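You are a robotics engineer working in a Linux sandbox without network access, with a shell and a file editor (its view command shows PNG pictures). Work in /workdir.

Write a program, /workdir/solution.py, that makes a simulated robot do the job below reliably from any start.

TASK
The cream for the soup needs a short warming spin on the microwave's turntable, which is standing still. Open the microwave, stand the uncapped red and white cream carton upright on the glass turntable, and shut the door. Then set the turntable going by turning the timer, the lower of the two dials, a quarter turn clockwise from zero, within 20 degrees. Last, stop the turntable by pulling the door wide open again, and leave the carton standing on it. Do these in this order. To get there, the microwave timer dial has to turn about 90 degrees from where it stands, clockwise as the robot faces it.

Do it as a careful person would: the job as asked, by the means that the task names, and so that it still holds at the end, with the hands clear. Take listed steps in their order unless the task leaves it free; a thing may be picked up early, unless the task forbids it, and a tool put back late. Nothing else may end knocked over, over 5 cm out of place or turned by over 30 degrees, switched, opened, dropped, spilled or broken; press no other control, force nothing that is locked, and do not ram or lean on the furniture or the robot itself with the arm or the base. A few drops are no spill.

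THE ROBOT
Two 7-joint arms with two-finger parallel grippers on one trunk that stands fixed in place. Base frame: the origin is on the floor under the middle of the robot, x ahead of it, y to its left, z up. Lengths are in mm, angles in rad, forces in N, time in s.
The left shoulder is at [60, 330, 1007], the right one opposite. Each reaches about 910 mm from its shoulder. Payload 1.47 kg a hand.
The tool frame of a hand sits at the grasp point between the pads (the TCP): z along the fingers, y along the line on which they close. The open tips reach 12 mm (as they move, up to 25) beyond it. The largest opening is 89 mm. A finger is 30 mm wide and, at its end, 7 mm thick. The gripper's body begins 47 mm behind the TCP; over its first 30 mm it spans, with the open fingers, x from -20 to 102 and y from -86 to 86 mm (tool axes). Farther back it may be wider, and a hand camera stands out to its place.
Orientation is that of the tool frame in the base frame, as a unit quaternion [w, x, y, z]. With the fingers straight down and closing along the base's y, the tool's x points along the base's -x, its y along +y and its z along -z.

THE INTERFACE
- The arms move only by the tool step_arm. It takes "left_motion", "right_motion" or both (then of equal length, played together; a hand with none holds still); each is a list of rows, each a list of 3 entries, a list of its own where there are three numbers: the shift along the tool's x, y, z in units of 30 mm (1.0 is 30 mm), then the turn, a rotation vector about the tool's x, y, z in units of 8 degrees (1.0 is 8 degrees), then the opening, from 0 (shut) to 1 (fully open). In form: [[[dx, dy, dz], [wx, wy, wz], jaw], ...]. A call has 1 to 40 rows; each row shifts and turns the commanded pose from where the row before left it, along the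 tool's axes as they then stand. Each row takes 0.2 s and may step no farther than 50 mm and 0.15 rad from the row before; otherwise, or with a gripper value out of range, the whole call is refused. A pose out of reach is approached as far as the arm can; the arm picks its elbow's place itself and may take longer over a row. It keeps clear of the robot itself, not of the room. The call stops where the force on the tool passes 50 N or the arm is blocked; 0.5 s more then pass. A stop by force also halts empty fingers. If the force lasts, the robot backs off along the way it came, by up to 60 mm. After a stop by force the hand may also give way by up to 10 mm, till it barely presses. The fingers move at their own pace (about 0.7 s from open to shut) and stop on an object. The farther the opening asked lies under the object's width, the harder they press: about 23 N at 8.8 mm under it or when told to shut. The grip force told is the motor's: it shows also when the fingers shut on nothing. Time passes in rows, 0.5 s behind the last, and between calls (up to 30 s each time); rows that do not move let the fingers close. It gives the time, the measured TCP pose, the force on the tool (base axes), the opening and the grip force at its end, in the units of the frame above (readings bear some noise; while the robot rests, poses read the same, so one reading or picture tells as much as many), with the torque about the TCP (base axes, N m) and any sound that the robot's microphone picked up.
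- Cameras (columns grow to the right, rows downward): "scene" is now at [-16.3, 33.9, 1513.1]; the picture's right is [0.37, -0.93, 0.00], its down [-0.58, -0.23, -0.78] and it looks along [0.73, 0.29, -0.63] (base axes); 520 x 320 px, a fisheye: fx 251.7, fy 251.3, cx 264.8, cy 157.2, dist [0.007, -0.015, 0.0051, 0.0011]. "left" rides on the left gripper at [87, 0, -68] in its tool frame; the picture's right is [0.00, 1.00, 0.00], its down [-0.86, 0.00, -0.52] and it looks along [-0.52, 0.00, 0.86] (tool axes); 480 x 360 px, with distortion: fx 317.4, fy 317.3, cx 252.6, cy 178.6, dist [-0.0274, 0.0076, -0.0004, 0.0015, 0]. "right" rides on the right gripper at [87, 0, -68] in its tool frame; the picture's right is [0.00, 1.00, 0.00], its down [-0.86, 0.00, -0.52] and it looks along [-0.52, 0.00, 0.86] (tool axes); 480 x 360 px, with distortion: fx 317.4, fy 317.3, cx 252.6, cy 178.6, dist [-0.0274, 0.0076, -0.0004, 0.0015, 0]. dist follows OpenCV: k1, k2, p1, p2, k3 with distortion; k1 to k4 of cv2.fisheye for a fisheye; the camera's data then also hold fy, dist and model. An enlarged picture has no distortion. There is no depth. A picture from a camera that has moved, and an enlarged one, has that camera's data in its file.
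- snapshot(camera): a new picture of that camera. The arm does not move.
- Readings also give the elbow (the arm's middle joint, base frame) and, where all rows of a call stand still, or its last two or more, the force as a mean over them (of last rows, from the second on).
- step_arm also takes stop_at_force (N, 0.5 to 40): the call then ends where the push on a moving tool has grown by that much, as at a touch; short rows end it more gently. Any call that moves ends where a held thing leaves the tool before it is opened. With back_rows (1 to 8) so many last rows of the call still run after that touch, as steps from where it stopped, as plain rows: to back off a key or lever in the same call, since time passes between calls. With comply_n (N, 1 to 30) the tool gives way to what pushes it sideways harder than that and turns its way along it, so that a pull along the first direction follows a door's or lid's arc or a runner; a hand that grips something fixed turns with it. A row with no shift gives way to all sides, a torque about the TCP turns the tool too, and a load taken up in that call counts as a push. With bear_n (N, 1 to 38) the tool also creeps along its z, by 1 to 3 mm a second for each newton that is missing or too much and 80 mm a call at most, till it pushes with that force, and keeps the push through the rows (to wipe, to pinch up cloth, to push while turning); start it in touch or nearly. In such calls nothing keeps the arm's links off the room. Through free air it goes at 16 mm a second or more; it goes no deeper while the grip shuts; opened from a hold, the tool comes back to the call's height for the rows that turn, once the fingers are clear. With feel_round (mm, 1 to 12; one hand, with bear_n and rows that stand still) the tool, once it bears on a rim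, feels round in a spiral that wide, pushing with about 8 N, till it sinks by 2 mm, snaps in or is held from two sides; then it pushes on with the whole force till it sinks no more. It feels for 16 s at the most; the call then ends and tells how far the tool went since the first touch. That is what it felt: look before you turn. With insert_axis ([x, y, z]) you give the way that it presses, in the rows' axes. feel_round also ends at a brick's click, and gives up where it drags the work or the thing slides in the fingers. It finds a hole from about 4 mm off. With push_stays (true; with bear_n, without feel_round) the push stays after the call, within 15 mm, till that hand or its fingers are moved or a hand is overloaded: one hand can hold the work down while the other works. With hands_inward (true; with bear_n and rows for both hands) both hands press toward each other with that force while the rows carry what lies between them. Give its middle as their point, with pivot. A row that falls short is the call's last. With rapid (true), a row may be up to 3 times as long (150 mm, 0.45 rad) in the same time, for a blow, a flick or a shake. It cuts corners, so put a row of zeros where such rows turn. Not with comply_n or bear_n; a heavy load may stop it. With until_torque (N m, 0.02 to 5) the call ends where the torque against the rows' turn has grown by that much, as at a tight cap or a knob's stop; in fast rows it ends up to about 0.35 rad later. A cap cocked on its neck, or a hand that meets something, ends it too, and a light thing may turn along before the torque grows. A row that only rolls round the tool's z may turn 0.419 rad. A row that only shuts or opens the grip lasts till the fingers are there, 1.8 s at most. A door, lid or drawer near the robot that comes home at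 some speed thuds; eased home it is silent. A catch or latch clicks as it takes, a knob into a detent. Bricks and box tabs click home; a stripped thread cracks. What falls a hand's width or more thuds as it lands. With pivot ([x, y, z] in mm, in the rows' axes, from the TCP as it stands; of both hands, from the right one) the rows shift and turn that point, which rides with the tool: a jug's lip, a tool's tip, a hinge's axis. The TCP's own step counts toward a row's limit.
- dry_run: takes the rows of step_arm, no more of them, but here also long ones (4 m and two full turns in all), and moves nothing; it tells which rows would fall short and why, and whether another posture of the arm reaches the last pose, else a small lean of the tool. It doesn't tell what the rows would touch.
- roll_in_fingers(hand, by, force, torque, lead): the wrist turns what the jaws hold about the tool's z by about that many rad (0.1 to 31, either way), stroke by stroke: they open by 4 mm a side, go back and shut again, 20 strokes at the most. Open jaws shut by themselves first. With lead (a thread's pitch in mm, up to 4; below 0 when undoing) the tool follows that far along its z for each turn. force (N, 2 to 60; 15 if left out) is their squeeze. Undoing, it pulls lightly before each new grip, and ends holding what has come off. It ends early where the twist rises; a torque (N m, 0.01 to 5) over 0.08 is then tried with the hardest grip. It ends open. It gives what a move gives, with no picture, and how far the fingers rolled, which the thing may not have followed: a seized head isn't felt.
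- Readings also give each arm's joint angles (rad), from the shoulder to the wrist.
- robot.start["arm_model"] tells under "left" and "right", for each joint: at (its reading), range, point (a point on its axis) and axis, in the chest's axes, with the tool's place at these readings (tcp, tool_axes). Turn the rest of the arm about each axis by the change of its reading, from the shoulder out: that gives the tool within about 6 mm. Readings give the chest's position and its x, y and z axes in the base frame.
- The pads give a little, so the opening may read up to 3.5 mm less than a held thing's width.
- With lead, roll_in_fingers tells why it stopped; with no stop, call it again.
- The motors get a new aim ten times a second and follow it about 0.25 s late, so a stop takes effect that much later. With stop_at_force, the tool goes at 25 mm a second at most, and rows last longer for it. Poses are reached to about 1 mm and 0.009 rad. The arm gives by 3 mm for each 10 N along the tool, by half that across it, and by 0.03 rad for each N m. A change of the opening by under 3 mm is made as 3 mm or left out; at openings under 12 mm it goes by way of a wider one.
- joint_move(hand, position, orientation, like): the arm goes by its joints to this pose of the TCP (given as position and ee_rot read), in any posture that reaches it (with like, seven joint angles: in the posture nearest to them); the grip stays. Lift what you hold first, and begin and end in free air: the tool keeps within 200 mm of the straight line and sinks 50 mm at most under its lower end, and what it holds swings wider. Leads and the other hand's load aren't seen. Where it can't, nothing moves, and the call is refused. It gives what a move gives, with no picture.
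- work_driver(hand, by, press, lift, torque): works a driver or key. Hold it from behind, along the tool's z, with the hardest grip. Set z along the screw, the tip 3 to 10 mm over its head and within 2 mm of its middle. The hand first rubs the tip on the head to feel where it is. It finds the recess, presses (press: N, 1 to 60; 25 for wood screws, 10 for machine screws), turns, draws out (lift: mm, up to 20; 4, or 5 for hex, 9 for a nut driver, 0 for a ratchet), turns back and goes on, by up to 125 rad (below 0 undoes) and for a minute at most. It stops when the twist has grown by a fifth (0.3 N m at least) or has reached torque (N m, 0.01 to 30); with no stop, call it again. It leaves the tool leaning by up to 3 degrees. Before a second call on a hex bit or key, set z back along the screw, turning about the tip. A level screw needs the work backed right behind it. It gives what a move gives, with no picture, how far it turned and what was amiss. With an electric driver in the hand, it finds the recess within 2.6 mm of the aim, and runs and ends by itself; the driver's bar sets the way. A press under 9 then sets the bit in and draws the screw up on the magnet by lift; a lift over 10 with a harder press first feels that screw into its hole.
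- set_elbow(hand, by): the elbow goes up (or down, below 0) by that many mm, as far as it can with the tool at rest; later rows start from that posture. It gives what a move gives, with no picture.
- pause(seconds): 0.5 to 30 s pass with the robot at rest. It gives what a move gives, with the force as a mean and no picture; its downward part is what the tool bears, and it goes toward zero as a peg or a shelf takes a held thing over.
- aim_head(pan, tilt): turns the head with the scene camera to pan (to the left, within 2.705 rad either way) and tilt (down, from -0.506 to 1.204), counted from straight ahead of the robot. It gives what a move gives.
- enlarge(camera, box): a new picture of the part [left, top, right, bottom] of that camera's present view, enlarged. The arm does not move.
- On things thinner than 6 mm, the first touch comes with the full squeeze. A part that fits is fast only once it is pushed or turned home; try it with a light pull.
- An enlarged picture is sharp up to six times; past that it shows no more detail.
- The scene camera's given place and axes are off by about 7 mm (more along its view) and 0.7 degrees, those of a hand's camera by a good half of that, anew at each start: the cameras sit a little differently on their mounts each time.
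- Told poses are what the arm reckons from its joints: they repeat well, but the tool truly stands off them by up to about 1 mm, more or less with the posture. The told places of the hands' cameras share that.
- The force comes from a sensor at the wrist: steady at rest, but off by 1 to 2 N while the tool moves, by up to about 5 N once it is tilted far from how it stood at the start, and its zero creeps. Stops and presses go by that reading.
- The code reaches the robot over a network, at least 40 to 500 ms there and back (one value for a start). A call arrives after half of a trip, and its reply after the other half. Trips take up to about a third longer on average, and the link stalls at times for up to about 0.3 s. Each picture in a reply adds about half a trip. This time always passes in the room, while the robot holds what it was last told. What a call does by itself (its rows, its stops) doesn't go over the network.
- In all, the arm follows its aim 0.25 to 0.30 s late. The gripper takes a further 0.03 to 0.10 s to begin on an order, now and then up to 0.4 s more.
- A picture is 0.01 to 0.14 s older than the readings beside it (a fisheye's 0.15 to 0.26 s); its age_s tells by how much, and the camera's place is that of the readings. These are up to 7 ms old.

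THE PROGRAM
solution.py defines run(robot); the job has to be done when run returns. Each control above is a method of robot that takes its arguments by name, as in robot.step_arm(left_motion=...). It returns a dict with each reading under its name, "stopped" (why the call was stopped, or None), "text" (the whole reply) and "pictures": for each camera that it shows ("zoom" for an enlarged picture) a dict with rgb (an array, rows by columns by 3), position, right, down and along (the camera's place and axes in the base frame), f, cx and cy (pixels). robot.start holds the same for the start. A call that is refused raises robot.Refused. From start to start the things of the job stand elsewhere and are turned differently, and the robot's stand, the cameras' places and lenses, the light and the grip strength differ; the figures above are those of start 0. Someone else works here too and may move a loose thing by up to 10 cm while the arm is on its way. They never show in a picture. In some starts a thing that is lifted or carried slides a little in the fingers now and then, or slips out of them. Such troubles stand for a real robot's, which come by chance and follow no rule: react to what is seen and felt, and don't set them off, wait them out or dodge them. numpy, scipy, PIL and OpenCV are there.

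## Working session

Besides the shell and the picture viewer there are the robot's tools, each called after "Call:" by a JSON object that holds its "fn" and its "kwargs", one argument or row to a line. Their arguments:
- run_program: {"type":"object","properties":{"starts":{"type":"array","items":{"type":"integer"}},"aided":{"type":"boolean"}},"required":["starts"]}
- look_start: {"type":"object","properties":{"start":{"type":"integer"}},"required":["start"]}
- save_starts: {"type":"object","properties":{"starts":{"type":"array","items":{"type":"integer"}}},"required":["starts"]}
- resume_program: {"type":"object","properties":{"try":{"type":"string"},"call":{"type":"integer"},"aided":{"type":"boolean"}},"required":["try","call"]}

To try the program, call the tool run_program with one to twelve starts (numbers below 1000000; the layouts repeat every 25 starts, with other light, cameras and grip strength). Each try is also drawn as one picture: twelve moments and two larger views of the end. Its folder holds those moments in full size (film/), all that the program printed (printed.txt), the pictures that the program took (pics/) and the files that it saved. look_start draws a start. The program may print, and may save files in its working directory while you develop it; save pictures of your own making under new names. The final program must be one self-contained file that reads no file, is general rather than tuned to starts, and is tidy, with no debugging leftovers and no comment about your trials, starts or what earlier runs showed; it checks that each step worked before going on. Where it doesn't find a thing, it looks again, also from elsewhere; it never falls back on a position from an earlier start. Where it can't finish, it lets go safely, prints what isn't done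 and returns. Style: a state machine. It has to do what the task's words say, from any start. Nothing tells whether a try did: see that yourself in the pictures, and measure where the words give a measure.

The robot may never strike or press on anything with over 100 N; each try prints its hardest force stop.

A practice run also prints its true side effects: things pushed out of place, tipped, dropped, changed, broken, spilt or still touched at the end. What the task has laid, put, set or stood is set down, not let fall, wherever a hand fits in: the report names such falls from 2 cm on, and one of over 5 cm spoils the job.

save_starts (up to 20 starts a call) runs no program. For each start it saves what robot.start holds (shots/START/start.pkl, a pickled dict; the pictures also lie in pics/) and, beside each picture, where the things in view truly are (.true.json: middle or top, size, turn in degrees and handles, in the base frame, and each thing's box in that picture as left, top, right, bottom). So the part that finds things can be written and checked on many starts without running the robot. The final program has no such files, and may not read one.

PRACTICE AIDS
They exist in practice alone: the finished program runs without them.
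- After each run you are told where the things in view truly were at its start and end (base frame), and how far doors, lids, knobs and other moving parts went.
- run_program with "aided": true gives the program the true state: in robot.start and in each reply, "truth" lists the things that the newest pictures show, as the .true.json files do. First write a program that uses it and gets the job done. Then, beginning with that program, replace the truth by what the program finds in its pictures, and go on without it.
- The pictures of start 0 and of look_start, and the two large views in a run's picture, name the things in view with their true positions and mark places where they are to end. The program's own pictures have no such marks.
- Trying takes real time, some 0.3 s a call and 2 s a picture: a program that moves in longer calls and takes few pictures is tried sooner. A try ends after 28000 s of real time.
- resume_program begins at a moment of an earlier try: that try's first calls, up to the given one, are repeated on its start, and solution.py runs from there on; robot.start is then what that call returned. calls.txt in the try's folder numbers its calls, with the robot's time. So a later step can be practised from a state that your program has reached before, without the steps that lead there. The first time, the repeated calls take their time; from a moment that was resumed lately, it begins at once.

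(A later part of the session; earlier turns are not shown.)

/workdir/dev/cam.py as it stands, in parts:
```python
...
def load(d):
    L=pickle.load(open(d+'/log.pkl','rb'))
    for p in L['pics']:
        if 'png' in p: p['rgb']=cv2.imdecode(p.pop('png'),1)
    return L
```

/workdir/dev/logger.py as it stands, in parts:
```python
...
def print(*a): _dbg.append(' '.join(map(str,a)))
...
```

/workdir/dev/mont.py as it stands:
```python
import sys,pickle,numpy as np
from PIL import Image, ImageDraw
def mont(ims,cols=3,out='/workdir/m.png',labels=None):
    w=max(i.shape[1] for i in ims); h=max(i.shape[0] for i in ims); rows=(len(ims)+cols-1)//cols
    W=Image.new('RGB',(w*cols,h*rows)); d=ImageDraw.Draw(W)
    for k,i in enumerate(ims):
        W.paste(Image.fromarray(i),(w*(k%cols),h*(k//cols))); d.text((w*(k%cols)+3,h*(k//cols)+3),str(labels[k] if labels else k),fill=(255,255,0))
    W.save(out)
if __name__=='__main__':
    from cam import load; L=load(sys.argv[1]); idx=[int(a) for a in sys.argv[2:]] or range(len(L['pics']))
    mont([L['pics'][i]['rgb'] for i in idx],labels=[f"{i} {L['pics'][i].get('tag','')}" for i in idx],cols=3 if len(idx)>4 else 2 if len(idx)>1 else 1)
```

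View /workdir/m1.png

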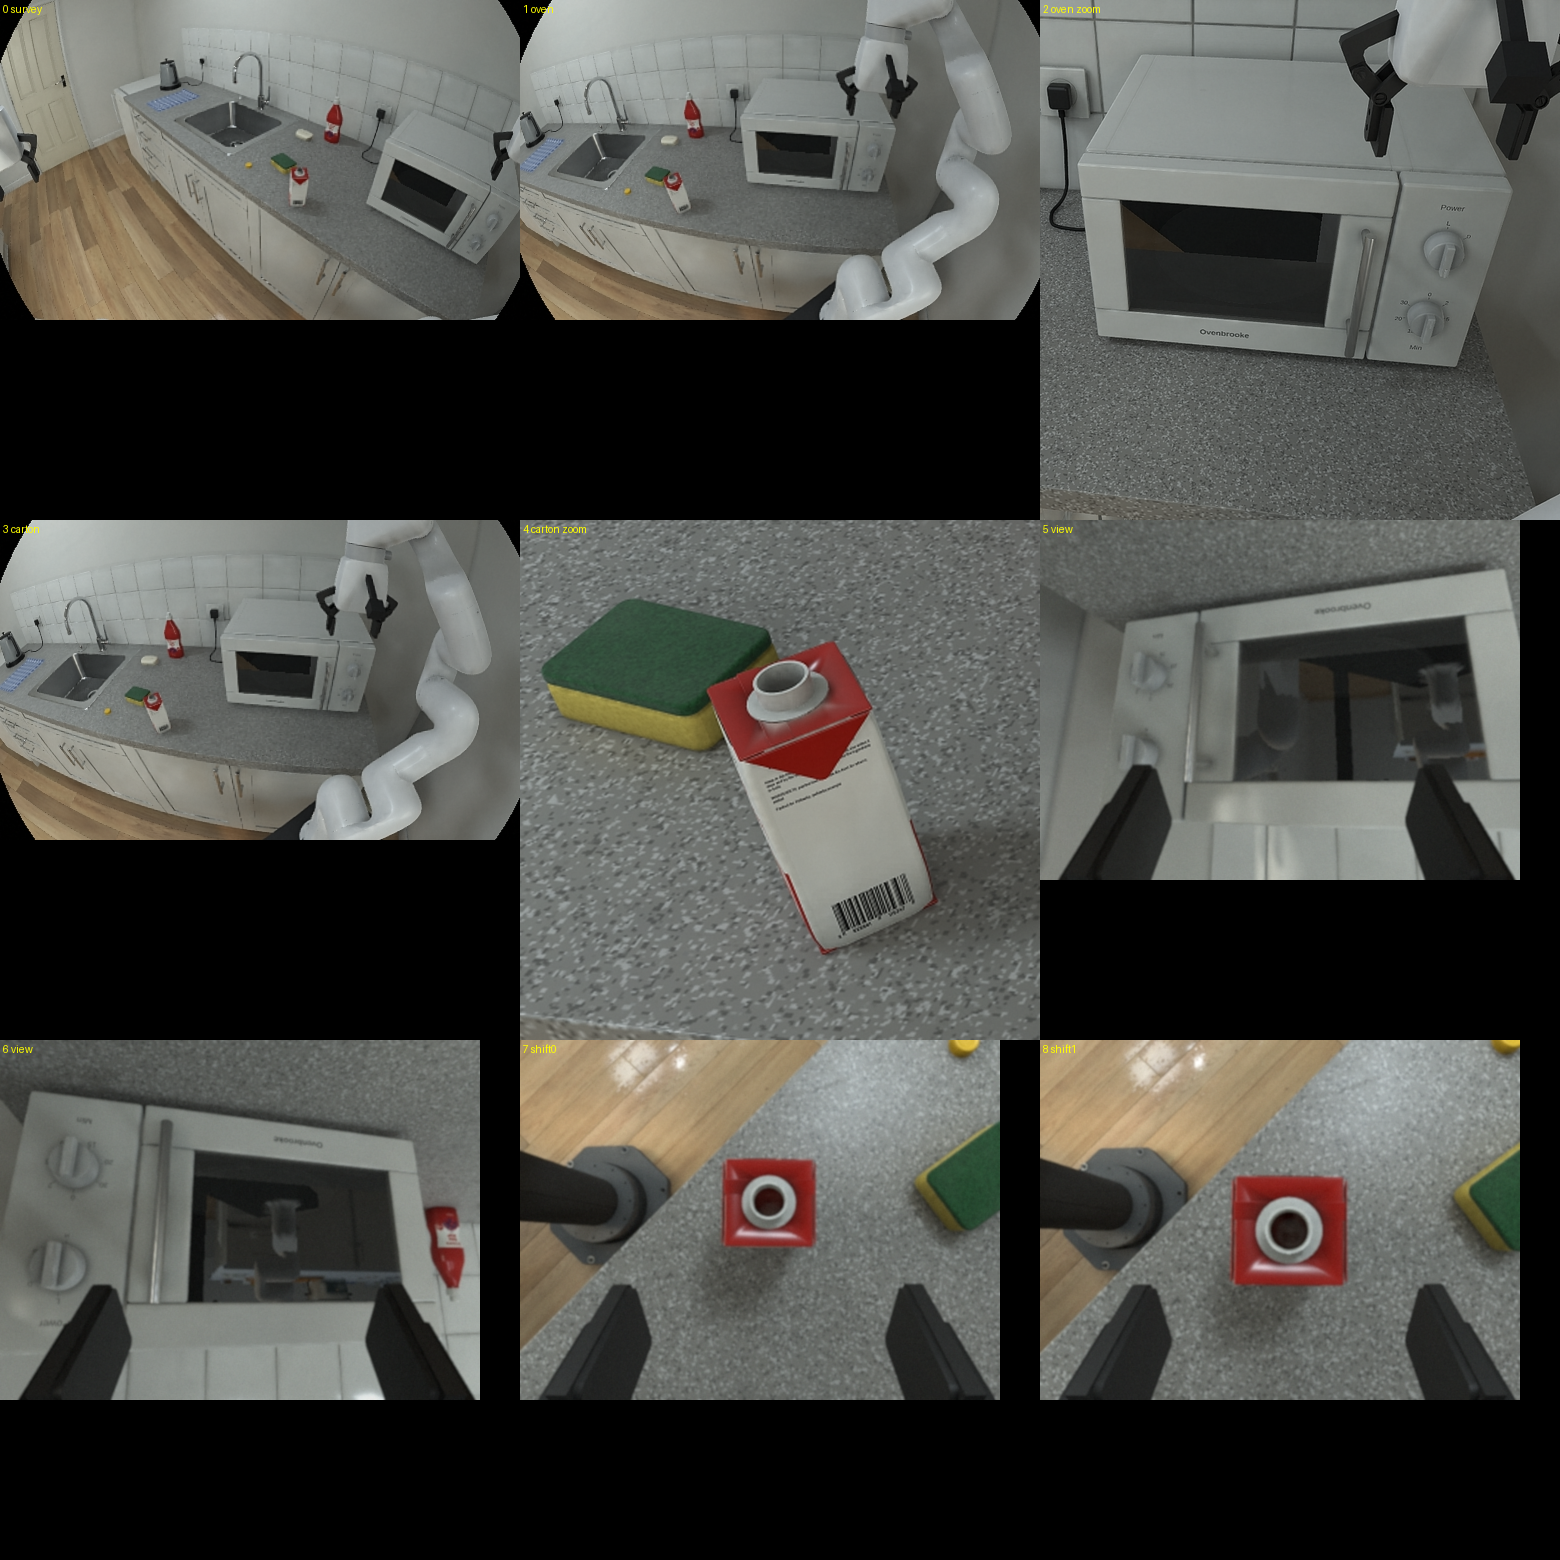

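View /workdir/m2.png

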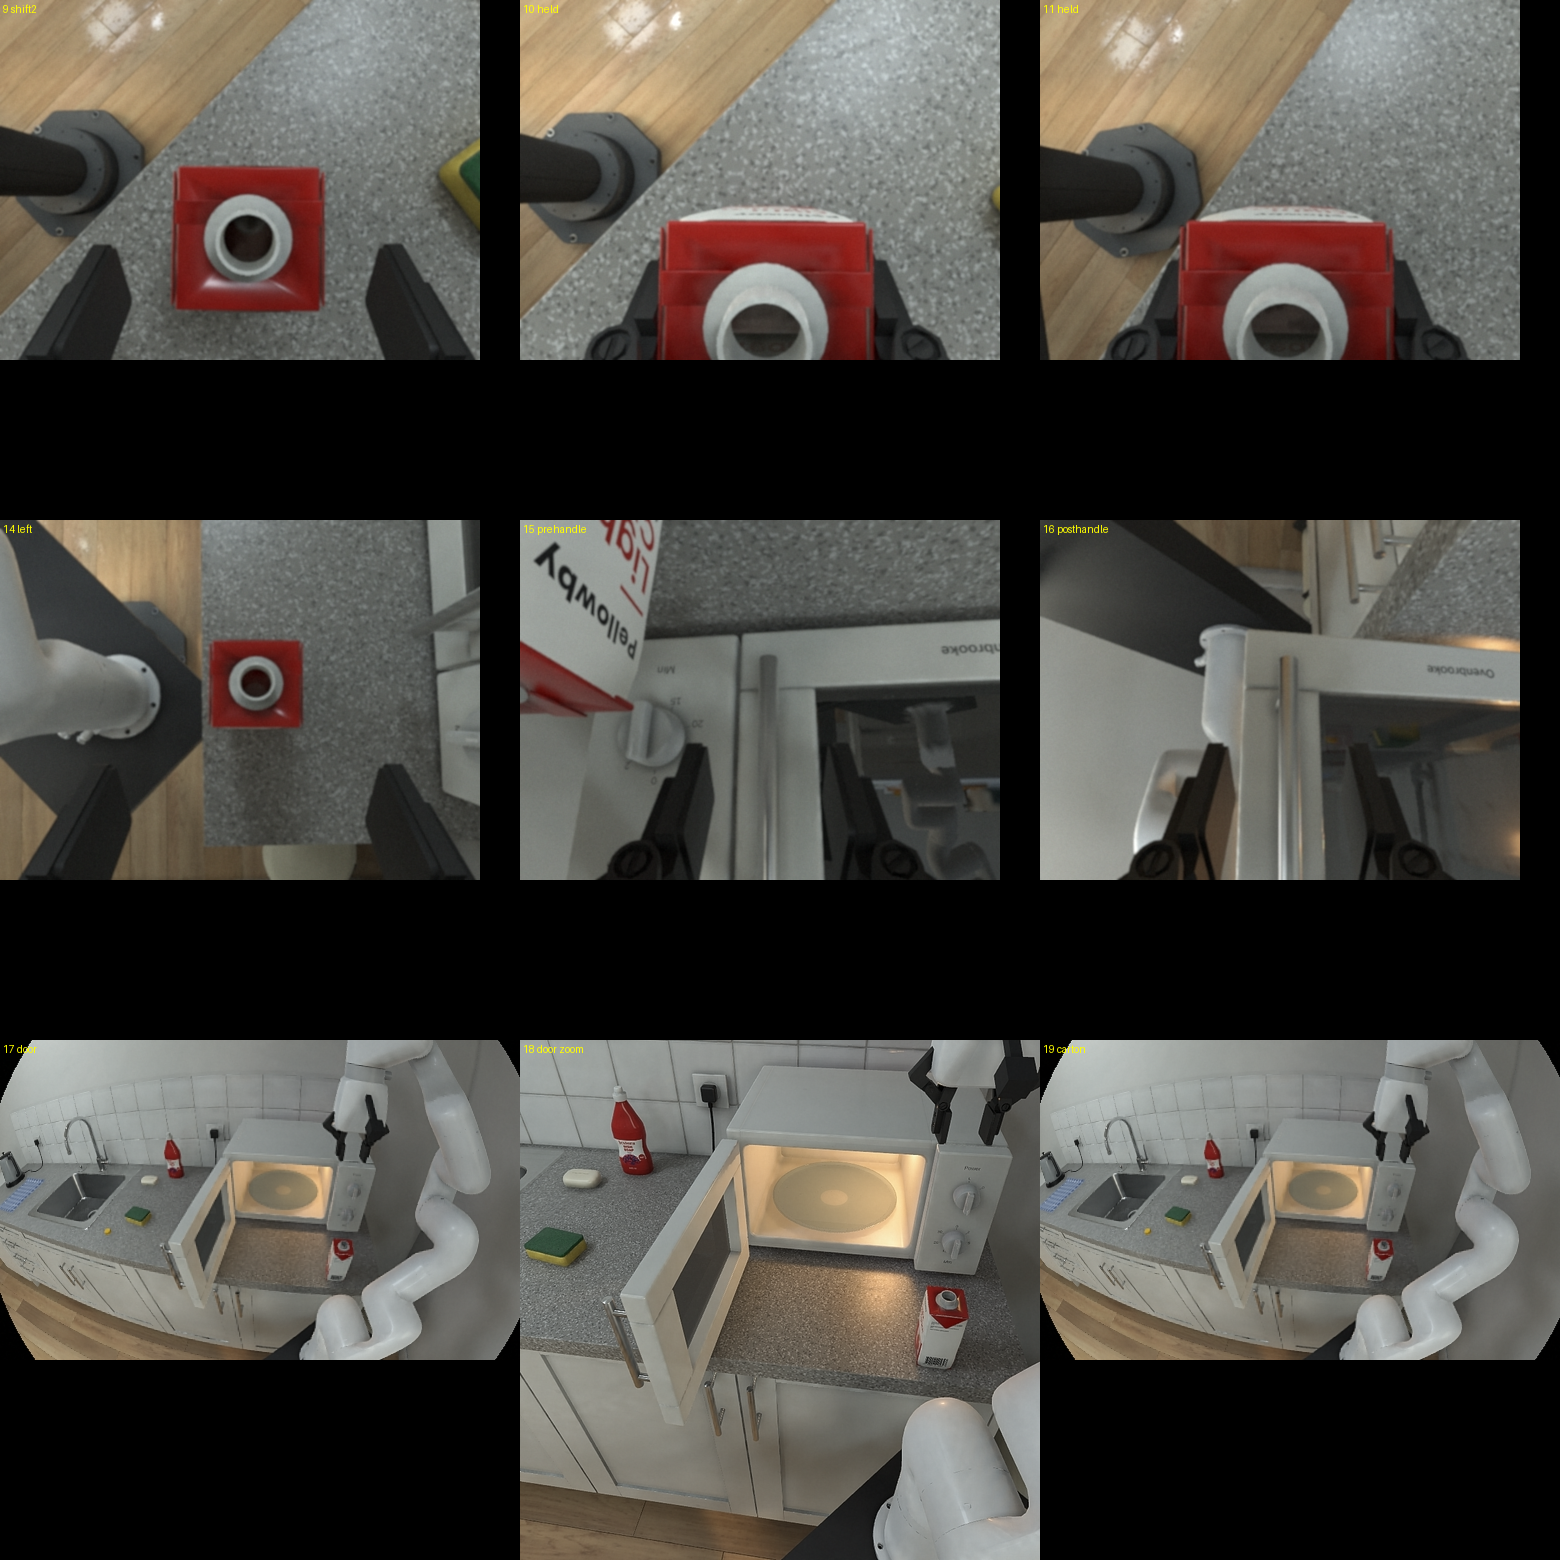

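```bash
cd /workdir; python3 dev/mont.py runs/008_start11 20 21 22 23 24 25 26 27 28; cp m.png m1.png; python3 dev/mont.py runs/008_start11 29 31 32 35 37 39 43 45 47; cp m.png m2.png
```

```text
(no output)
```

View /workdir/m1.png

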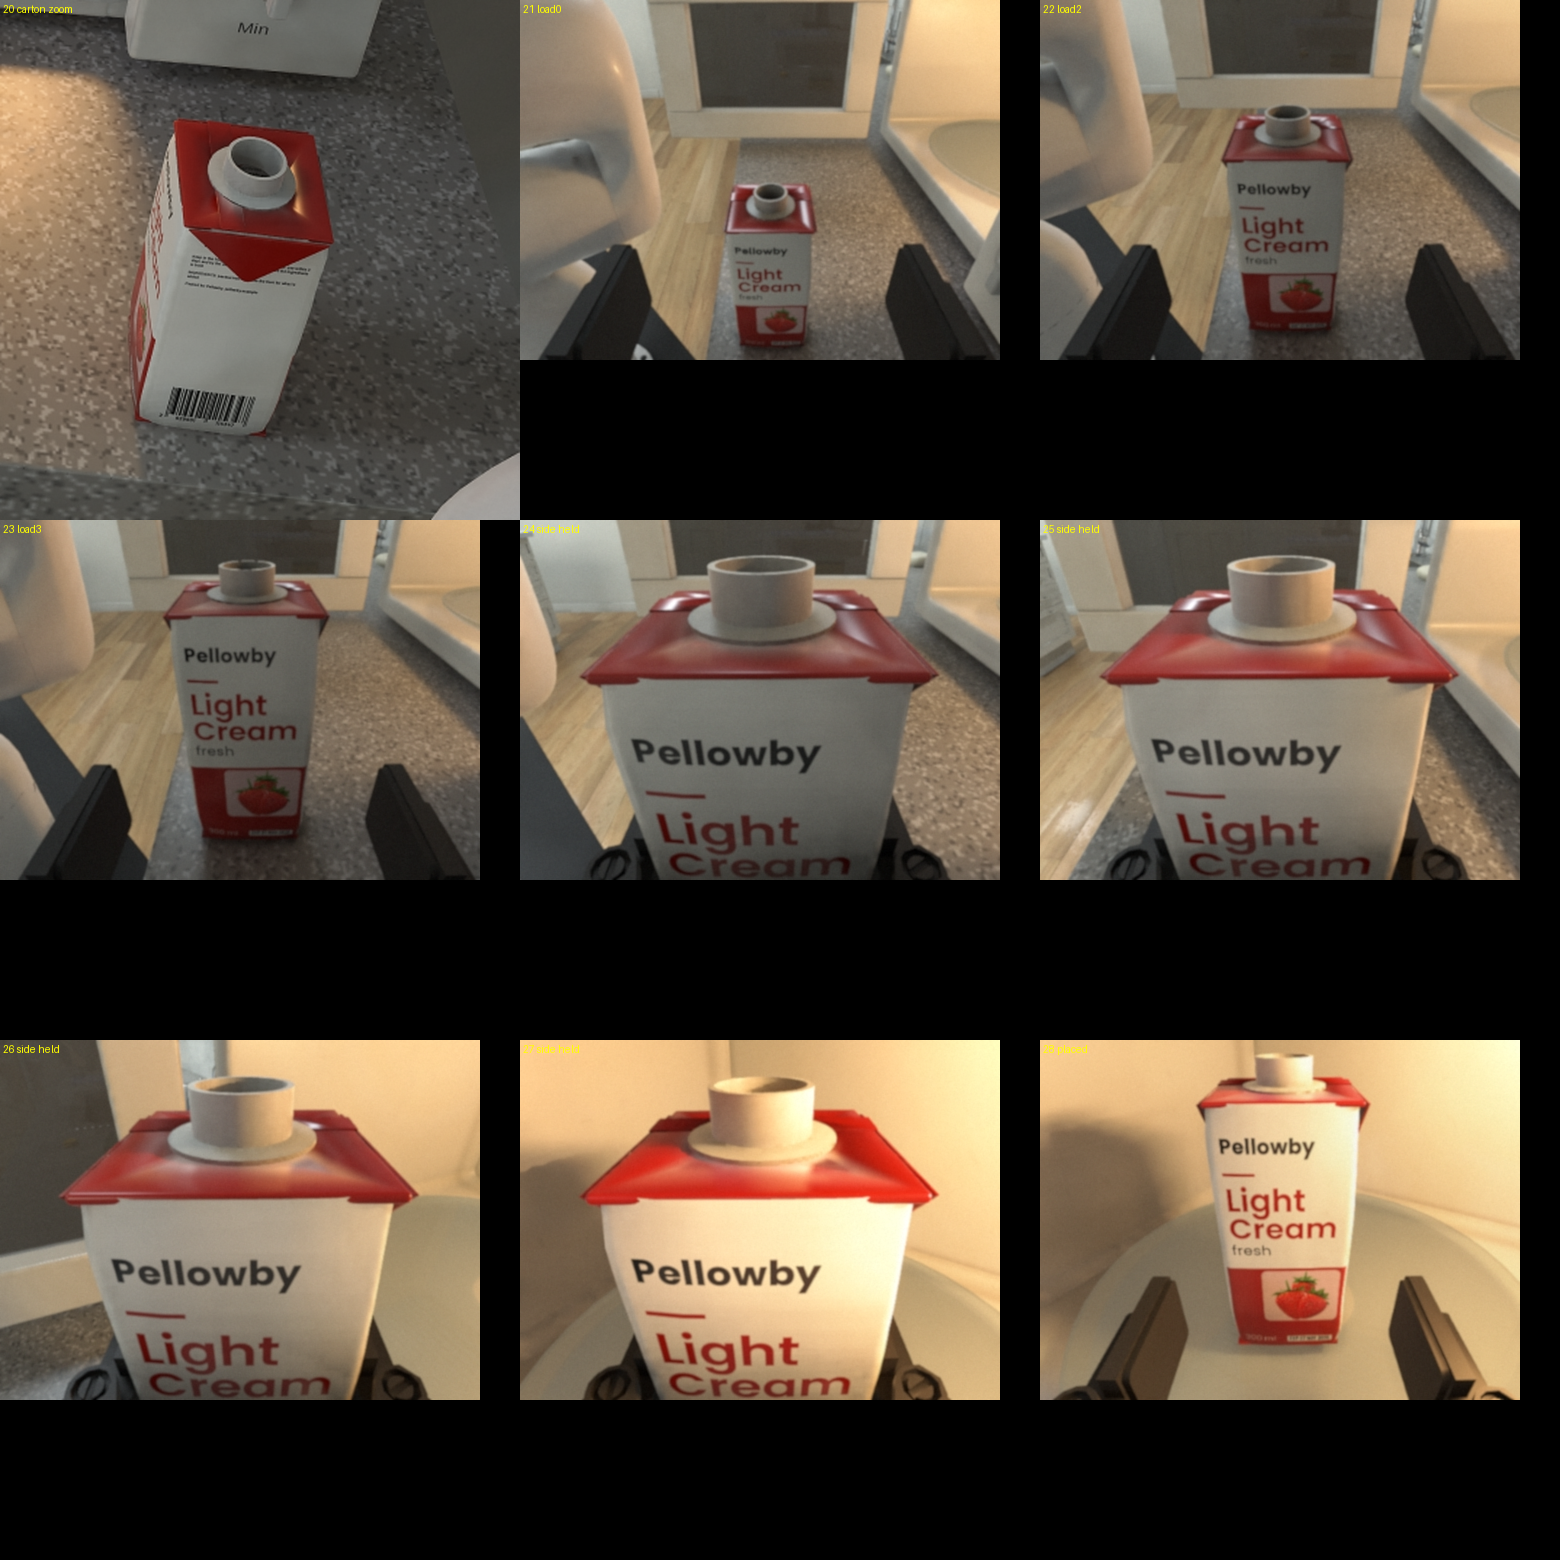

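View /workdir/m2.png

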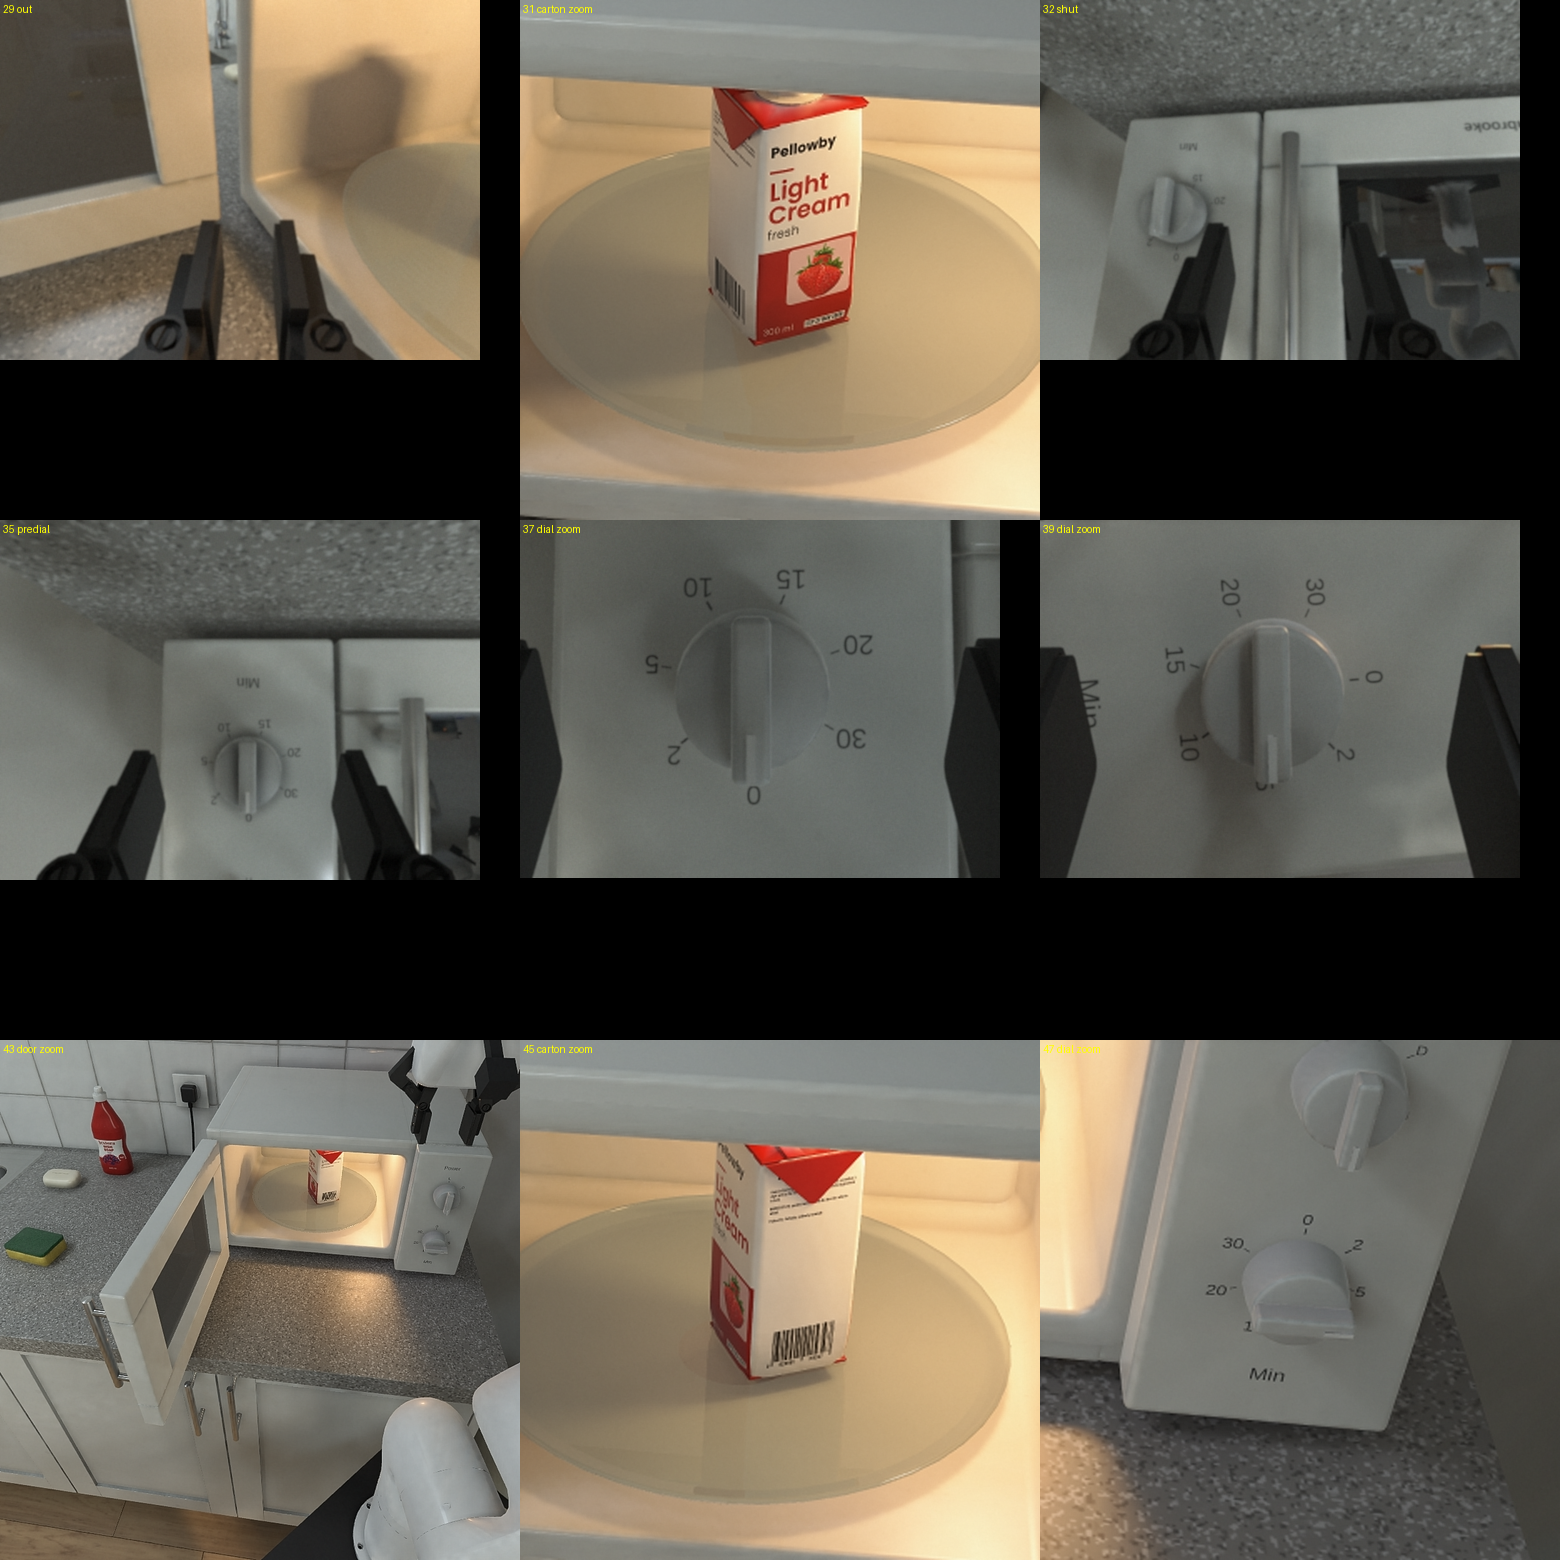

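```bash
cd /workdir; python3 - <<'E'
import sys,glob,collections; sys.path.insert(0,'dev')
from cam import *
np.set_printoptions(precision=2,suppress=True,linewidth=200)
for d in sorted(glob.glob('runs/00[78]_*')):
    L=pickle.load(open(d+'/log.pkl','rb'))
    extra=collections.Counter()
    for c,kw,r in L['log']:
        t=r.get('text','')
        if 'head pan' in t:
            for line in t.split('head pan')[1].split('\n')[1:]:
                if line.strip(): extra[line[:110]]+=1
        if c.startswith('joint_move'):
            q=np.array(r[kw['hand']+'_joint angles']); like=np.array(kw['like'])
            if np.abs(q-like).max()>0.2: print('  ',c,kw['hand'],like,q-like,r.get('stopped'))
    print(d,dict(extra) if d.endswith('t11') else '')
print([k for k in r.keys()])
E
```

```text
   joint_move right [ 1.03 -0.83 -0.47  1.37 -0.56  2.46 -2.19] [-0.44  0.15 -0.01  0.04  0.17 -0.16 -0.31] None
runs/007_start0 
   joint_move right [-0.03 -1.47 -0.39  2.58 -0.62  1.31 -2.09] [-0.52  0.17  0.13  0.04  0.46 -0.2  -0.43] None
   joint_move right [ 0.82 -1.72 -0.21  2.73 -1.26  1.56 -1.8 ] [-1.21  0.21  0.15  0.12  1.04 -0.86 -0.77] None
   joint_move right [ 0.12 -1.09 -0.56  1.92 -1.56  1.14 -1.4 ] [-1.98  0.85  0.74 -0.65 -1.16 -1.93  2.04] None
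   joint_move right [-0.38 -1.4  -1.08  2.12 -1.53  0.03 -0.99] [-0.08  0.12 -0.04  0.03  0.2  -0.12 -0.11] None
   joint_move right [ 0.06 -1.42 -0.61  2.31 -1.3   1.04 -1.44] [-0.45  0.3  -0.01  0.06  0.46 -0.42 -0.25] None
runs/008_start11 {'stopped in row 8 (right hand): the force on the tool changed by as much as was asked; the commanded pose now l': 1, 'stopped in row 6 (right hand): the force on the tool changed by as much as was asked; the commanded pose now l': 1, 'heard: click': 1}
   joint_move left [-0.25  1.61  1.97  1.1  -0.45  1.85 -1.3 ] [-0.06 -0.2  -0.28  0.02  0.27 -0.07 -0.16] None
   joint_move right [-0.03 -0.99 -0.39  2.1  -1.65  1.2  -1.34] [-2.12  0.37  0.82 -0.52 -0.99 -1.85  1.85] None
   joint_move right [ 0.49 -1.19 -1.05  1.93 -1.42  1.06 -1.25] [-0.18  0.29 -0.11  0.03  0.29 -0.3  -0.09] None
runs/008_start12 
   joint_move left [ 1.03 -0.83 -0.47  1.37 -0.56  2.46 -2.19] [-0.45  0.16 -0.01  0.04  0.17 -0.16 -0.32] None
   joint_move right [ 1.03 -0.83 -0.47  1.37 -0.56  2.46 -2.19] [-0.44  0.15 -0.    0.04  0.16 -0.15 -0.31] None
   joint_move right [ 0.63 -0.85  0.27  2.07 -0.76  1.79 -0.07] [-0.76  0.33  0.4  -0.41  3.34 -3.34  2.97] None
   joint_move right [-0.01 -0.72  0.68  2.07  1.4  -0.52  2.63] [ 0.35 -0.11 -0.51  0.06 -3.21  0.89 -3.39] None
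runs/008_start13 
   joint_move left [ 1.03 -0.83 -0.47  1.37 -0.56  2.46 -2.19] [-0.44  0.14 -0.01  0.05  0.16 -0.15 -0.31] None
runs/008_start14 
   joint_move left [ 1.03 -0.83 -0.47  1.37 -0.56  2.46 -2.19] [-0.44  0.14 -0.    0.05  0.16 -0.15 -0.31] None
   joint_move right [ 1.03 -0.83 -0.47  1.37 -0.56  2.46 -2.19] [-0.45  0.14 -0.01  0.05  0.16 -0.16 -0.32] None
   joint_move right [ 1.03 -0.83 -0.47  1.37 -0.56  2.46 -2.19] [-0.44  0.14 -0.01  0.04  0.16 -0.15 -0.31] None
   joint_move left [ 1.27 -1.58 -0.97  2.3  -0.41  1.61 -0.99] [-0.17  0.25 -0.03  0.02  0.19 -0.09 -0.23] None
runs/008_start2 
   joint_move right [ 0.38 -1.06 -0.27  2.02  1.05  0.82 -0.81] [ 1.7   0.05  0.33 -0.56  0.77 -2.08 -1.68] None
   joint_move right [-0.42 -1.76 -0.49  2.77  2.14  0.07  0.49] [-0.81  0.33  0.12  0.14 -0.21  0.78  0.64] None
runs/008_start20 
   joint_move right [ 1.03 -0.83 -0.47  1.37 -0.56  2.46 -2.19] [-0.41  0.14 -0.01  0.04  0.15 -0.15 -0.3 ] None
   joint_move right [ 1.03 -0.83 -0.47  1.37 -0.56  2.46 -2.19] [-0.44  0.15 -0.01  0.04  0.16 -0.15 -0.31] None
runs/008_start3 
   joint_move left [ 1.03 -0.83 -0.47  1.37 -0.56  2.46 -2.19] [-0.45  0.15 -0.01  0.05  0.16 -0.16 -0.32] None
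   joint_move right [ 1.03 -0.83 -0.47  1.37 -0.56  2.46 -2.19] [-0.44  0.15 -0.01  0.04  0.16 -0.15 -0.32] None
runs/008_start9 
['stopped', 'text', 'clock', 'left_position', 'left_ee_rot', 'left_ft_force', 'left_wrist_torque', 'left_finger_gap', 'left_finger_force', 'left_joint angles', 'left_elbow', 'right_position', 'right_ee_rot', 'right_ft_force', 'right_wrist_torque', 'right_finger_gap', 'right_finger_force', 'right_joint angles', 'right_elbow', 'chest position', 'chest axes', 'head pan, tilt', 'truth']
```

```bash
cd /workdir; python3 - <<'E'
import sys,glob,collections; sys.path.insert(0,'dev')
from cam import *
np.set_printoptions(precision=2,suppress=True,linewidth=220)
errs=[]
for d in sorted(glob.glob('runs/00[78]_*')):
    L=pickle.load(open(d+'/log.pkl','rb'))
    prev=L['start']
    for c,kw,r in L['log']:
        if c.startswith('joint_move'):
            h=kw['hand']
            q=np.array(r[h+'_joint angles']); like=np.array(kw['like']); q0=np.array(prev[h+'_joint angles'])
            e=np.abs(q-like).max(); errs.append(e)
            if d[-2:] in('11','13','20'): print('%s %5s from'%('!!' if e>.2 else '  ',h),q0,'like',like,'err %.2f'%e,'dt %.1f'%(r['clock']-prev['clock']), c[10:], r['text'].split('\n')[0][:80] if e>.2 else '')
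        prev=r
    print(d)
print(np.histogram(errs,[0,.01,.02,.05,.1,.2,.3,.5,1,5]))
E
```

```text
runs/007_start0
    left from [ 0.92  0.33  0.13  0.67 -0.05  2.14 -2.12] like [ 1.03 -0.83 -0.47  1.37 -0.56  2.46 -2.19] err 0.02 dt 3.2  
   right from [-1.16 -0.29  0.45  1.39  0.14  2.01  2.47] like [-0.19 -0.45 -0.02  1.4  -0.21  2.26  0.34] err 0.01 dt 3.5  
   right from [-0.21 -0.45 -0.01  1.4  -0.21  2.25  0.34] like [ 0.77 -0.61 -0.49  1.41 -0.56  2.5  -1.79] err 0.03 dt 3.5  
   right from [ 0.74 -0.59 -0.48  1.41 -0.55  2.49 -1.81] like [ 1.03 -0.83 -0.47  1.37 -0.56  2.46 -2.19] err 0.02 dt 1.5  
   right from [ 1.01 -0.82 -0.47  1.37 -0.56  2.45 -2.21] like [ 1.04 -0.88 -0.09  2.36 -0.8   1.93 -1.31] err 0.04 dt 5.2  
   right from [ 1.19 -1.55  0.05  2.56 -0.83  2.09 -1.86] like [ 0.63 -0.64  0.02  1.99 -0.11  1.77 -1.71] err 0.01 dt 13.6  
   right from [ 0.64 -0.64  0.01  1.99 -0.11  1.77 -1.72] like [ 0.07  0.26 -0.02  1.41  0.61  1.45 -1.57] err 0.01 dt 2.9  
!! right from [-0.52 -0.92 -0.66  2.24  0.09  1.79 -1.69] like [-0.03 -1.47 -0.39  2.58 -0.62  1.31 -2.09] err 0.52 dt 4.4  clock: 80.6
!! right from [-0.55 -1.3  -0.26  2.62 -0.16  1.11 -2.52] like [ 0.82 -1.72 -0.21  2.73 -1.26  1.56 -1.8 ] err 1.21 dt 1.6  clock: 82.2
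   right from [-0.39 -1.51 -0.06  2.85 -0.23  0.69 -2.57] like [ 0.9  -1.68 -0.38  2.78 -1.18  1.96 -1.82] err 0.05 dt 2.5  
   right from [ 0.74  0.68  0.03  0.85 -0.17  2.3  -0.22] like [ 1.15  0.04 -0.09  1.06  0.14  2.52 -0.99] err 0.05 dt 2.7  
   right from [ 1.1   0.04 -0.03  1.06  0.15  2.52 -0.99] like [ 1.03 -0.83 -0.47  1.37 -0.56  2.46 -2.19] err 0.01 dt 3.2  
   right from [ 1.02 -0.82 -0.47  1.37 -0.56  2.46 -2.2 ] like [-0.4  -0.36 -0.3   1.76  0.04  2.4  -2.43] err 0.04 dt 7.7  
   right from [-0.36 -0.37 -0.33  1.76  0.04  2.4  -2.42] like [-1.81  0.1  -0.13  2.15  0.64  2.35 -2.67] err 0.06 dt 2.7  
   right from [-1.22 -0.5   0.26  2.93  1.82  1.5  -2.44] like [-0.69 -0.74 -0.16  2.81  1.19  1.48 -2.65] err 0.04 dt 2.5  
   right from [-0.65 -0.75 -0.19  2.81  1.17  1.45 -2.63] like [ 1.03 -0.83 -0.47  1.37 -0.56  2.46 -2.19] err 0.02 dt 3.0  
   right from [ 1.01 -0.83 -0.47  1.37 -0.55  2.45 -2.21] like [ 0.91  0.43 -0.28  0.68 -0.3   2.25 -0.67] err 0.04 dt 4.0  
   right from [ 0.93  0.43 -0.31  0.69 -0.28  2.24 -0.68] like [ 0.8   0.67 -0.1   0.86 -0.11  2.29 -0.27] err 0.01 dt 1.6  
   right from [ 0.9  -1.67 -0.37  2.77 -1.18  1.95 -1.82] like [ 1.03 -0.83 -0.47  1.37 -0.56  2.46 -2.19] err 0.01 dt 3.2  
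!! right from [ 1.02 -0.83 -0.47  1.37 -0.56  2.45 -2.2 ] like [ 0.12 -1.09 -0.56  1.92 -1.56  1.14 -1.4 ] err 2.04 dt 7.5  clock: 191.5
   right from [-1.86 -0.24  0.18  1.26 -2.72 -0.78  0.64] like [-1.44 -0.82 -0.21  2.49 -2.65 -0.69 -0.51] err 0.01 dt 2.6  
   right from [-1.44 -0.82 -0.21  2.49 -2.65 -0.69 -0.51] like [-1.04 -0.95 -0.32  2.78 -2.73 -0.48 -0.85] err 0.02 dt 1.5  
!! right from [-0.14 -1.14 -1.92  2.7  -2.41 -0.73 -0.89] like [-0.38 -1.4  -1.08  2.12 -1.53  0.03 -0.99] err 0.20 dt 3.7  clock: 214.7
!! right from [-0.46 -1.28 -1.12  2.15 -1.33 -0.09 -1.1 ] like [ 0.06 -1.42 -0.61  2.31 -1.3   1.04 -1.44] err 0.46 dt 1.9  clock: 216.6
   right from [-0.39 -1.13 -0.62  2.37 -0.84  0.61 -1.68] like [ 0.73 -1.79 -0.2   2.82 -1.07  1.56 -1.66] err 0.01 dt 2.3  
   right from [ 0.72 -1.79 -0.2   2.83 -1.07  1.55 -1.66] like [ 0.9  -1.68 -0.38  2.78 -1.18  1.96 -1.82] err 0.06 dt 1.5  
   right from [ 0.74  0.68  0.02  0.85 -0.16  2.3  -0.23] like [ 1.38 -0.52 -0.74  1.5  -0.16  1.96 -1.35] err 0.05 dt 3.2  
   right from [ 1.34 -0.5  -0.73  1.5  -0.13  1.96 -1.38] like [ 1.03 -0.83 -0.47  1.37 -0.56  2.46 -2.19] err 0.02 dt 2.8  
runs/008_start11
runs/008_start12
!!  left from [ 0.91 -0.14 -0.28  1.28 -0.04  2.   -2.52] like [ 1.03 -0.83 -0.47  1.37 -0.56  2.46 -2.19] err 0.45 dt 2.2  clock: 4.2
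    left from [ 0.58 -0.67 -0.47  1.41 -0.39  2.3  -2.51] like [ 1.03 -0.83 -0.47  1.37 -0.56  2.46 -2.19] err 0.01 dt 2.0  
   right from [ 1.35 -0.42 -0.54  1.45 -0.24  2.04 -2.41] like [ 1.03 -0.83 -0.47  1.37 -0.56  2.46 -2.19] err 0.01 dt 2.1  
   right from [ 1.02 -0.82 -0.47  1.37 -0.55  2.45 -2.2 ] like [ 1.05 -0.82 -0.23  2.46 -0.73  0.93 -2.27] err 0.01 dt 4.3  
!! right from [ 0.91 -0.29  0.16  2.03 -0.73  1.26 -1.65] like [ 1.03 -0.83 -0.47  1.37 -0.56  2.46 -2.19] err 0.44 dt 8.0  clock: 26.0
   right from [ 0.59 -0.68 -0.47  1.42 -0.4   2.31 -2.5 ] like [ 1.03 -0.83 -0.47  1.37 -0.56  2.46 -2.19] err 0.02 dt 2.1  
    left from [ 1.01 -0.83 -0.47  1.37 -0.55  2.45 -2.2 ] like [ 1.37 -0.83 -1.08  2.06 -0.47  1.   -0.43] err 0.02 dt 2.7  
    left from [ 1.43  0.06 -0.33  1.76 -0.43  0.86  0.82] like [ 0.66  0.29  0.41  1.6  -0.9   0.99  1.38] err 0.01 dt 3.6  
    left from [ 1.   -1.31 -0.84  2.48 -0.12  1.48 -1.18] like [ 1.03 -0.83 -0.47  1.37 -0.56  2.46 -2.19] err 0.01 dt 2.1  
!! right from [ 1.01 -0.82 -0.47  1.38 -0.56  2.45 -2.21] like [ 0.63 -0.85  0.27  2.07 -0.76  1.79 -0.07] err 3.34 dt 9.2  clock: 82.3
!! right from [-0.14 -0.52  0.67  1.66  2.57 -1.55  2.9 ] like [-0.01 -0.72  0.68  2.07  1.4  -0.52  2.63] err 3.39 dt 5.7  clock: 88.0
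   right from [ 0.34 -0.83  0.16  2.13 -1.8   0.36 -0.76] like [ 0.29 -0.85  0.59  2.44 -1.39  0.75  0.66] err 0.01 dt 2.6  
   right from [ 0.29 -0.85  0.59  2.44 -1.39  0.75  0.66] like [ 0.24 -0.87  1.01  2.76 -0.97  1.13  2.08] err 0.01 dt 2.4  
   right from [-1.11 -0.74  1.8   2.13 -1.4   0.73  2.44] like [-0.38 -0.63  0.85  1.97 -1.16  1.02  1.02] err 0.01 dt 2.7  
   right from [-0.37 -0.63  0.84  1.97 -1.16  1.02  1.02] like [ 0.36 -0.53 -0.1   1.81 -0.92  1.32 -0.39] err 0.02 dt 2.4  
   right from [ 0.34 -0.53 -0.09  1.81 -0.91  1.31 -0.4 ] like [ 1.03 -0.83 -0.47  1.37 -0.56  2.46 -2.19] err 0.01 dt 2.8  
    left from [ 1.02 -0.83 -0.47  1.37 -0.56  2.45 -2.2 ] like [ 0.94 -1.24 -0.82  2.47 -0.06  1.47 -1.25] err 0.02 dt 3.0  
    left from [ 0.46  0.33  0.65  1.6  -0.99  1.03  1.43] like [ 0.74 -0.25  0.09  1.48 -0.78  1.75 -0.38] err 0.10 dt 2.9  
    left from [ 0.65 -0.26  0.16  1.49 -0.75  1.73 -0.4 ] like [ 1.03 -0.83 -0.47  1.37 -0.56  2.46 -2.19] err 0.01 dt 2.8  
   right from [ 1.02 -0.82 -0.47  1.37 -0.55  2.46 -2.2 ] like [ 1.13 -0.17 -0.46  2.71 -2.01  1.41 -2.2 ] err 0.07 dt 4.3  
   right from [ 0.87 -0.59 -0.68  2.68 -2.16  0.47 -1.14] like [ 0.18 -0.51 -0.36  2.61 -1.9   0.61 -1.17] err 0.01 dt 2.6  
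   right from [ 0.18 -0.51 -0.35  2.61 -1.9   0.6  -1.18] like [ 0.61 -0.67 -0.41  1.99 -1.23  1.54 -1.68] err 0.05 dt 2.0  
   right from [ 0.56 -0.66 -0.39  2.   -1.2   1.51 -1.69] like [ 1.03 -0.83 -0.47  1.37 -0.56  2.46 -2.19] err 0.01 dt 2.1  
    left from [ 1.02 -0.83 -0.47  1.37 -0.56  2.45 -2.2 ] like [ 0.84 -0.27 -0.03  1.49 -0.73  1.72 -0.41] err 0.02 dt 2.7  
    left from [ 0.81 -0.27 -0.02  1.49 -0.72  1.72 -0.42] like [ 0.66  0.29  0.41  1.6  -0.9   0.99  1.38] err 0.02 dt 2.9  
    left from [ 1.   -1.3  -0.84  2.47 -0.12  1.48 -1.19] like [ 1.03 -0.83 -0.47  1.37 -0.56  2.46 -2.19] err 0.01 dt 2.1  
runs/008_start13
runs/008_start14
runs/008_start2
    left from [ 0.68  0.16  0.33  0.94 -0.06  2.06 -2.17] like [ 1.03 -0.83 -0.47  1.37 -0.56  2.46 -2.19] err 0.02 dt 2.8  
   right from [-1.16 -0.57  0.49  1.53  0.3   2.11  2.56] like [-0.19 -0.59 -0.    1.48 -0.13  2.3   0.38] err 0.01 dt 3.3  
   right from [-0.21 -0.59  0.    1.48 -0.12  2.3   0.38] like [ 0.77 -0.61 -0.49  1.42 -0.55  2.5  -1.79] err 0.03 dt 3.2  
   right from [ 0.74 -0.6  -0.48  1.42 -0.55  2.49 -1.81] like [ 1.03 -0.83 -0.47  1.37 -0.56  2.46 -2.19] err 0.02 dt 1.3  
   right from [ 1.01 -0.82 -0.47  1.37 -0.55  2.45 -2.2 ] like [ 1.07 -0.88 -0.11  2.36 -0.81  1.95 -1.29] err 0.05 dt 3.2  
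   right from [ 1.24 -1.55  0.06  2.56 -0.84  2.12 -1.83] like [ 0.7  -0.6  -0.52  2.3   0.08  0.87 -0.67] err 0.01 dt 13.7  
   right from [-0.02 -1.36 -0.74  2.25 -0.21  1.81 -1.14] like [ 0.74 -1.51 -0.28  2.39 -0.76  1.46 -1.58] err 0.01 dt 3.5  
   right from [ 0.73 -1.5  -0.27  2.4  -0.75  1.45 -1.59] like [ 0.62 -1.54 -0.36  2.79 -1.08  1.7  -1.88] err 0.01 dt 1.3  
   right from [ 0.65  0.68  0.27  0.87 -0.31  2.31 -0.22] like [ 0.47  0.15 -0.19  0.74 -0.52  2.29 -0.8 ] err 0.02 dt 1.7  
   right from [ 0.45  0.15 -0.17  0.75 -0.52  2.29 -0.8 ] like [ 0.29 -0.37 -0.64  0.62 -0.73  2.27 -1.39] err 0.01 dt 1.6  
   right from [ 0.28 -0.37 -0.64  0.62 -0.73  2.27 -1.4 ] like [ 1.03 -0.83 -0.47  1.37 -0.56  2.46 -2.19] err 0.02 dt 1.8  
   right from [ 1.01 -0.83 -0.47  1.37 -0.55  2.45 -2.2 ] like [-0.39 -0.38 -0.33  1.78  0.05  2.4  -2.44] err 0.03 dt 4.9  
   right from [-0.35 -0.38 -0.36  1.78  0.04  2.4  -2.42] like [-1.79  0.07 -0.19  2.19  0.64  2.34 -2.67] err 0.07 dt 2.4  
   right from [-1.06 -0.51  0.36  2.94  2.04  1.39 -2.45] like [-0.98 -0.71  0.3   2.76  1.35  1.45 -2.39] err 0.03 dt 1.8  
   right from [-1.01 -0.71  0.33  2.76  1.36  1.46 -2.4 ] like [ 0.02 -0.77 -0.08  2.06  0.4   1.95 -2.29] err 0.03 dt 2.0  
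   right from [ 0.05 -0.77 -0.1   2.07  0.39  1.94 -2.27] like [ 1.03 -0.83 -0.47  1.37 -0.56  2.46 -2.19] err 0.02 dt 2.0  
   right from [ 1.01 -0.83 -0.47  1.37 -0.56  2.45 -2.2 ] like [ 0.84  0.36 -0.02  0.73 -0.15  2.38 -0.61] err 0.03 dt 2.8  
   right from [ 0.82  0.36  0.01  0.74 -0.16  2.38 -0.6 ] like [ 0.64  0.67  0.28  0.87 -0.31  2.31 -0.21] err 0.01 dt 1.3  
   right from [ 0.57 -1.54 -0.36  2.81 -1.07  1.66 -1.9 ] like [ 1.03 -0.83 -0.47  1.37 -0.56  2.46 -2.19] err 0.02 dt 2.6  
!! right from [ 1.01 -0.82 -0.47  1.37 -0.55  2.45 -2.21] like [ 0.38 -1.06 -0.27  2.02  1.05  0.82 -0.81] err 2.08 dt 6.6  clock: 151.1
   right from [ 2.08 -1.01  0.06  1.46  1.82 -1.26 -2.5 ] like [ 0.68 -0.99 -0.1   1.96  2.06 -0.93 -1.11] err 0.02 dt 2.6  
   right from [ 0.69 -1.   -0.1   1.97  2.05 -0.93 -1.09] like [-0.72 -0.98 -0.26  2.46  2.31 -0.59  0.28] err 0.04 dt 2.5  
   right from [-0.68 -0.99 -0.27  2.46  2.27 -0.61  0.32] like [-0.65 -1.03  0.11  2.86  2.53 -0.47  0.52] err 0.00 dt 1.4  
!! right from [-0.19 -1.7  -1.29  2.65  2.73 -0.61  0.47] like [-0.42 -1.76 -0.49  2.77  2.14  0.07  0.49] err 0.81 dt 2.8  clock: 171.2
   right from [-1.23 -1.43 -0.37  2.92  1.93  0.85  1.13] like [-0.23 -0.7   0.18  2.14  1.73  0.9   0.3 ] err 0.02 dt 3.1  
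   right from [-0.25 -0.7   0.19  2.14  1.74  0.92  0.3 ] like [ 0.2  -1.12 -0.09  2.47  0.32  1.3  -0.79] err 0.01 dt 3.3  
   right from [ 0.2  -1.12 -0.09  2.46  0.32  1.3  -0.78] like [ 0.62 -1.54 -0.36  2.79 -1.08  1.7  -1.88] err 0.01 dt 2.4  
   right from [ 0.65  0.67  0.27  0.88 -0.31  2.31 -0.21] like [ 0.63  0.21  0.69  0.79 -0.68  2.46 -1.02] err 0.08 dt 2.1  
   right from [ 0.69  0.2   0.61  0.79 -0.66  2.44 -1.03] like [ 1.03 -0.83 -0.47  1.37 -0.56  2.46 -2.19] err 0.00 dt 2.1  
runs/008_start20
runs/008_start3
runs/008_start9
(array([32, 87, 59, 38,  7,  4, 12,  2,  6]), array([0.  , 0.01, 0.02, 0.05, 0.1 , 0.2 , 0.3 , 0.5 , 1.  , 5.  ]))
```

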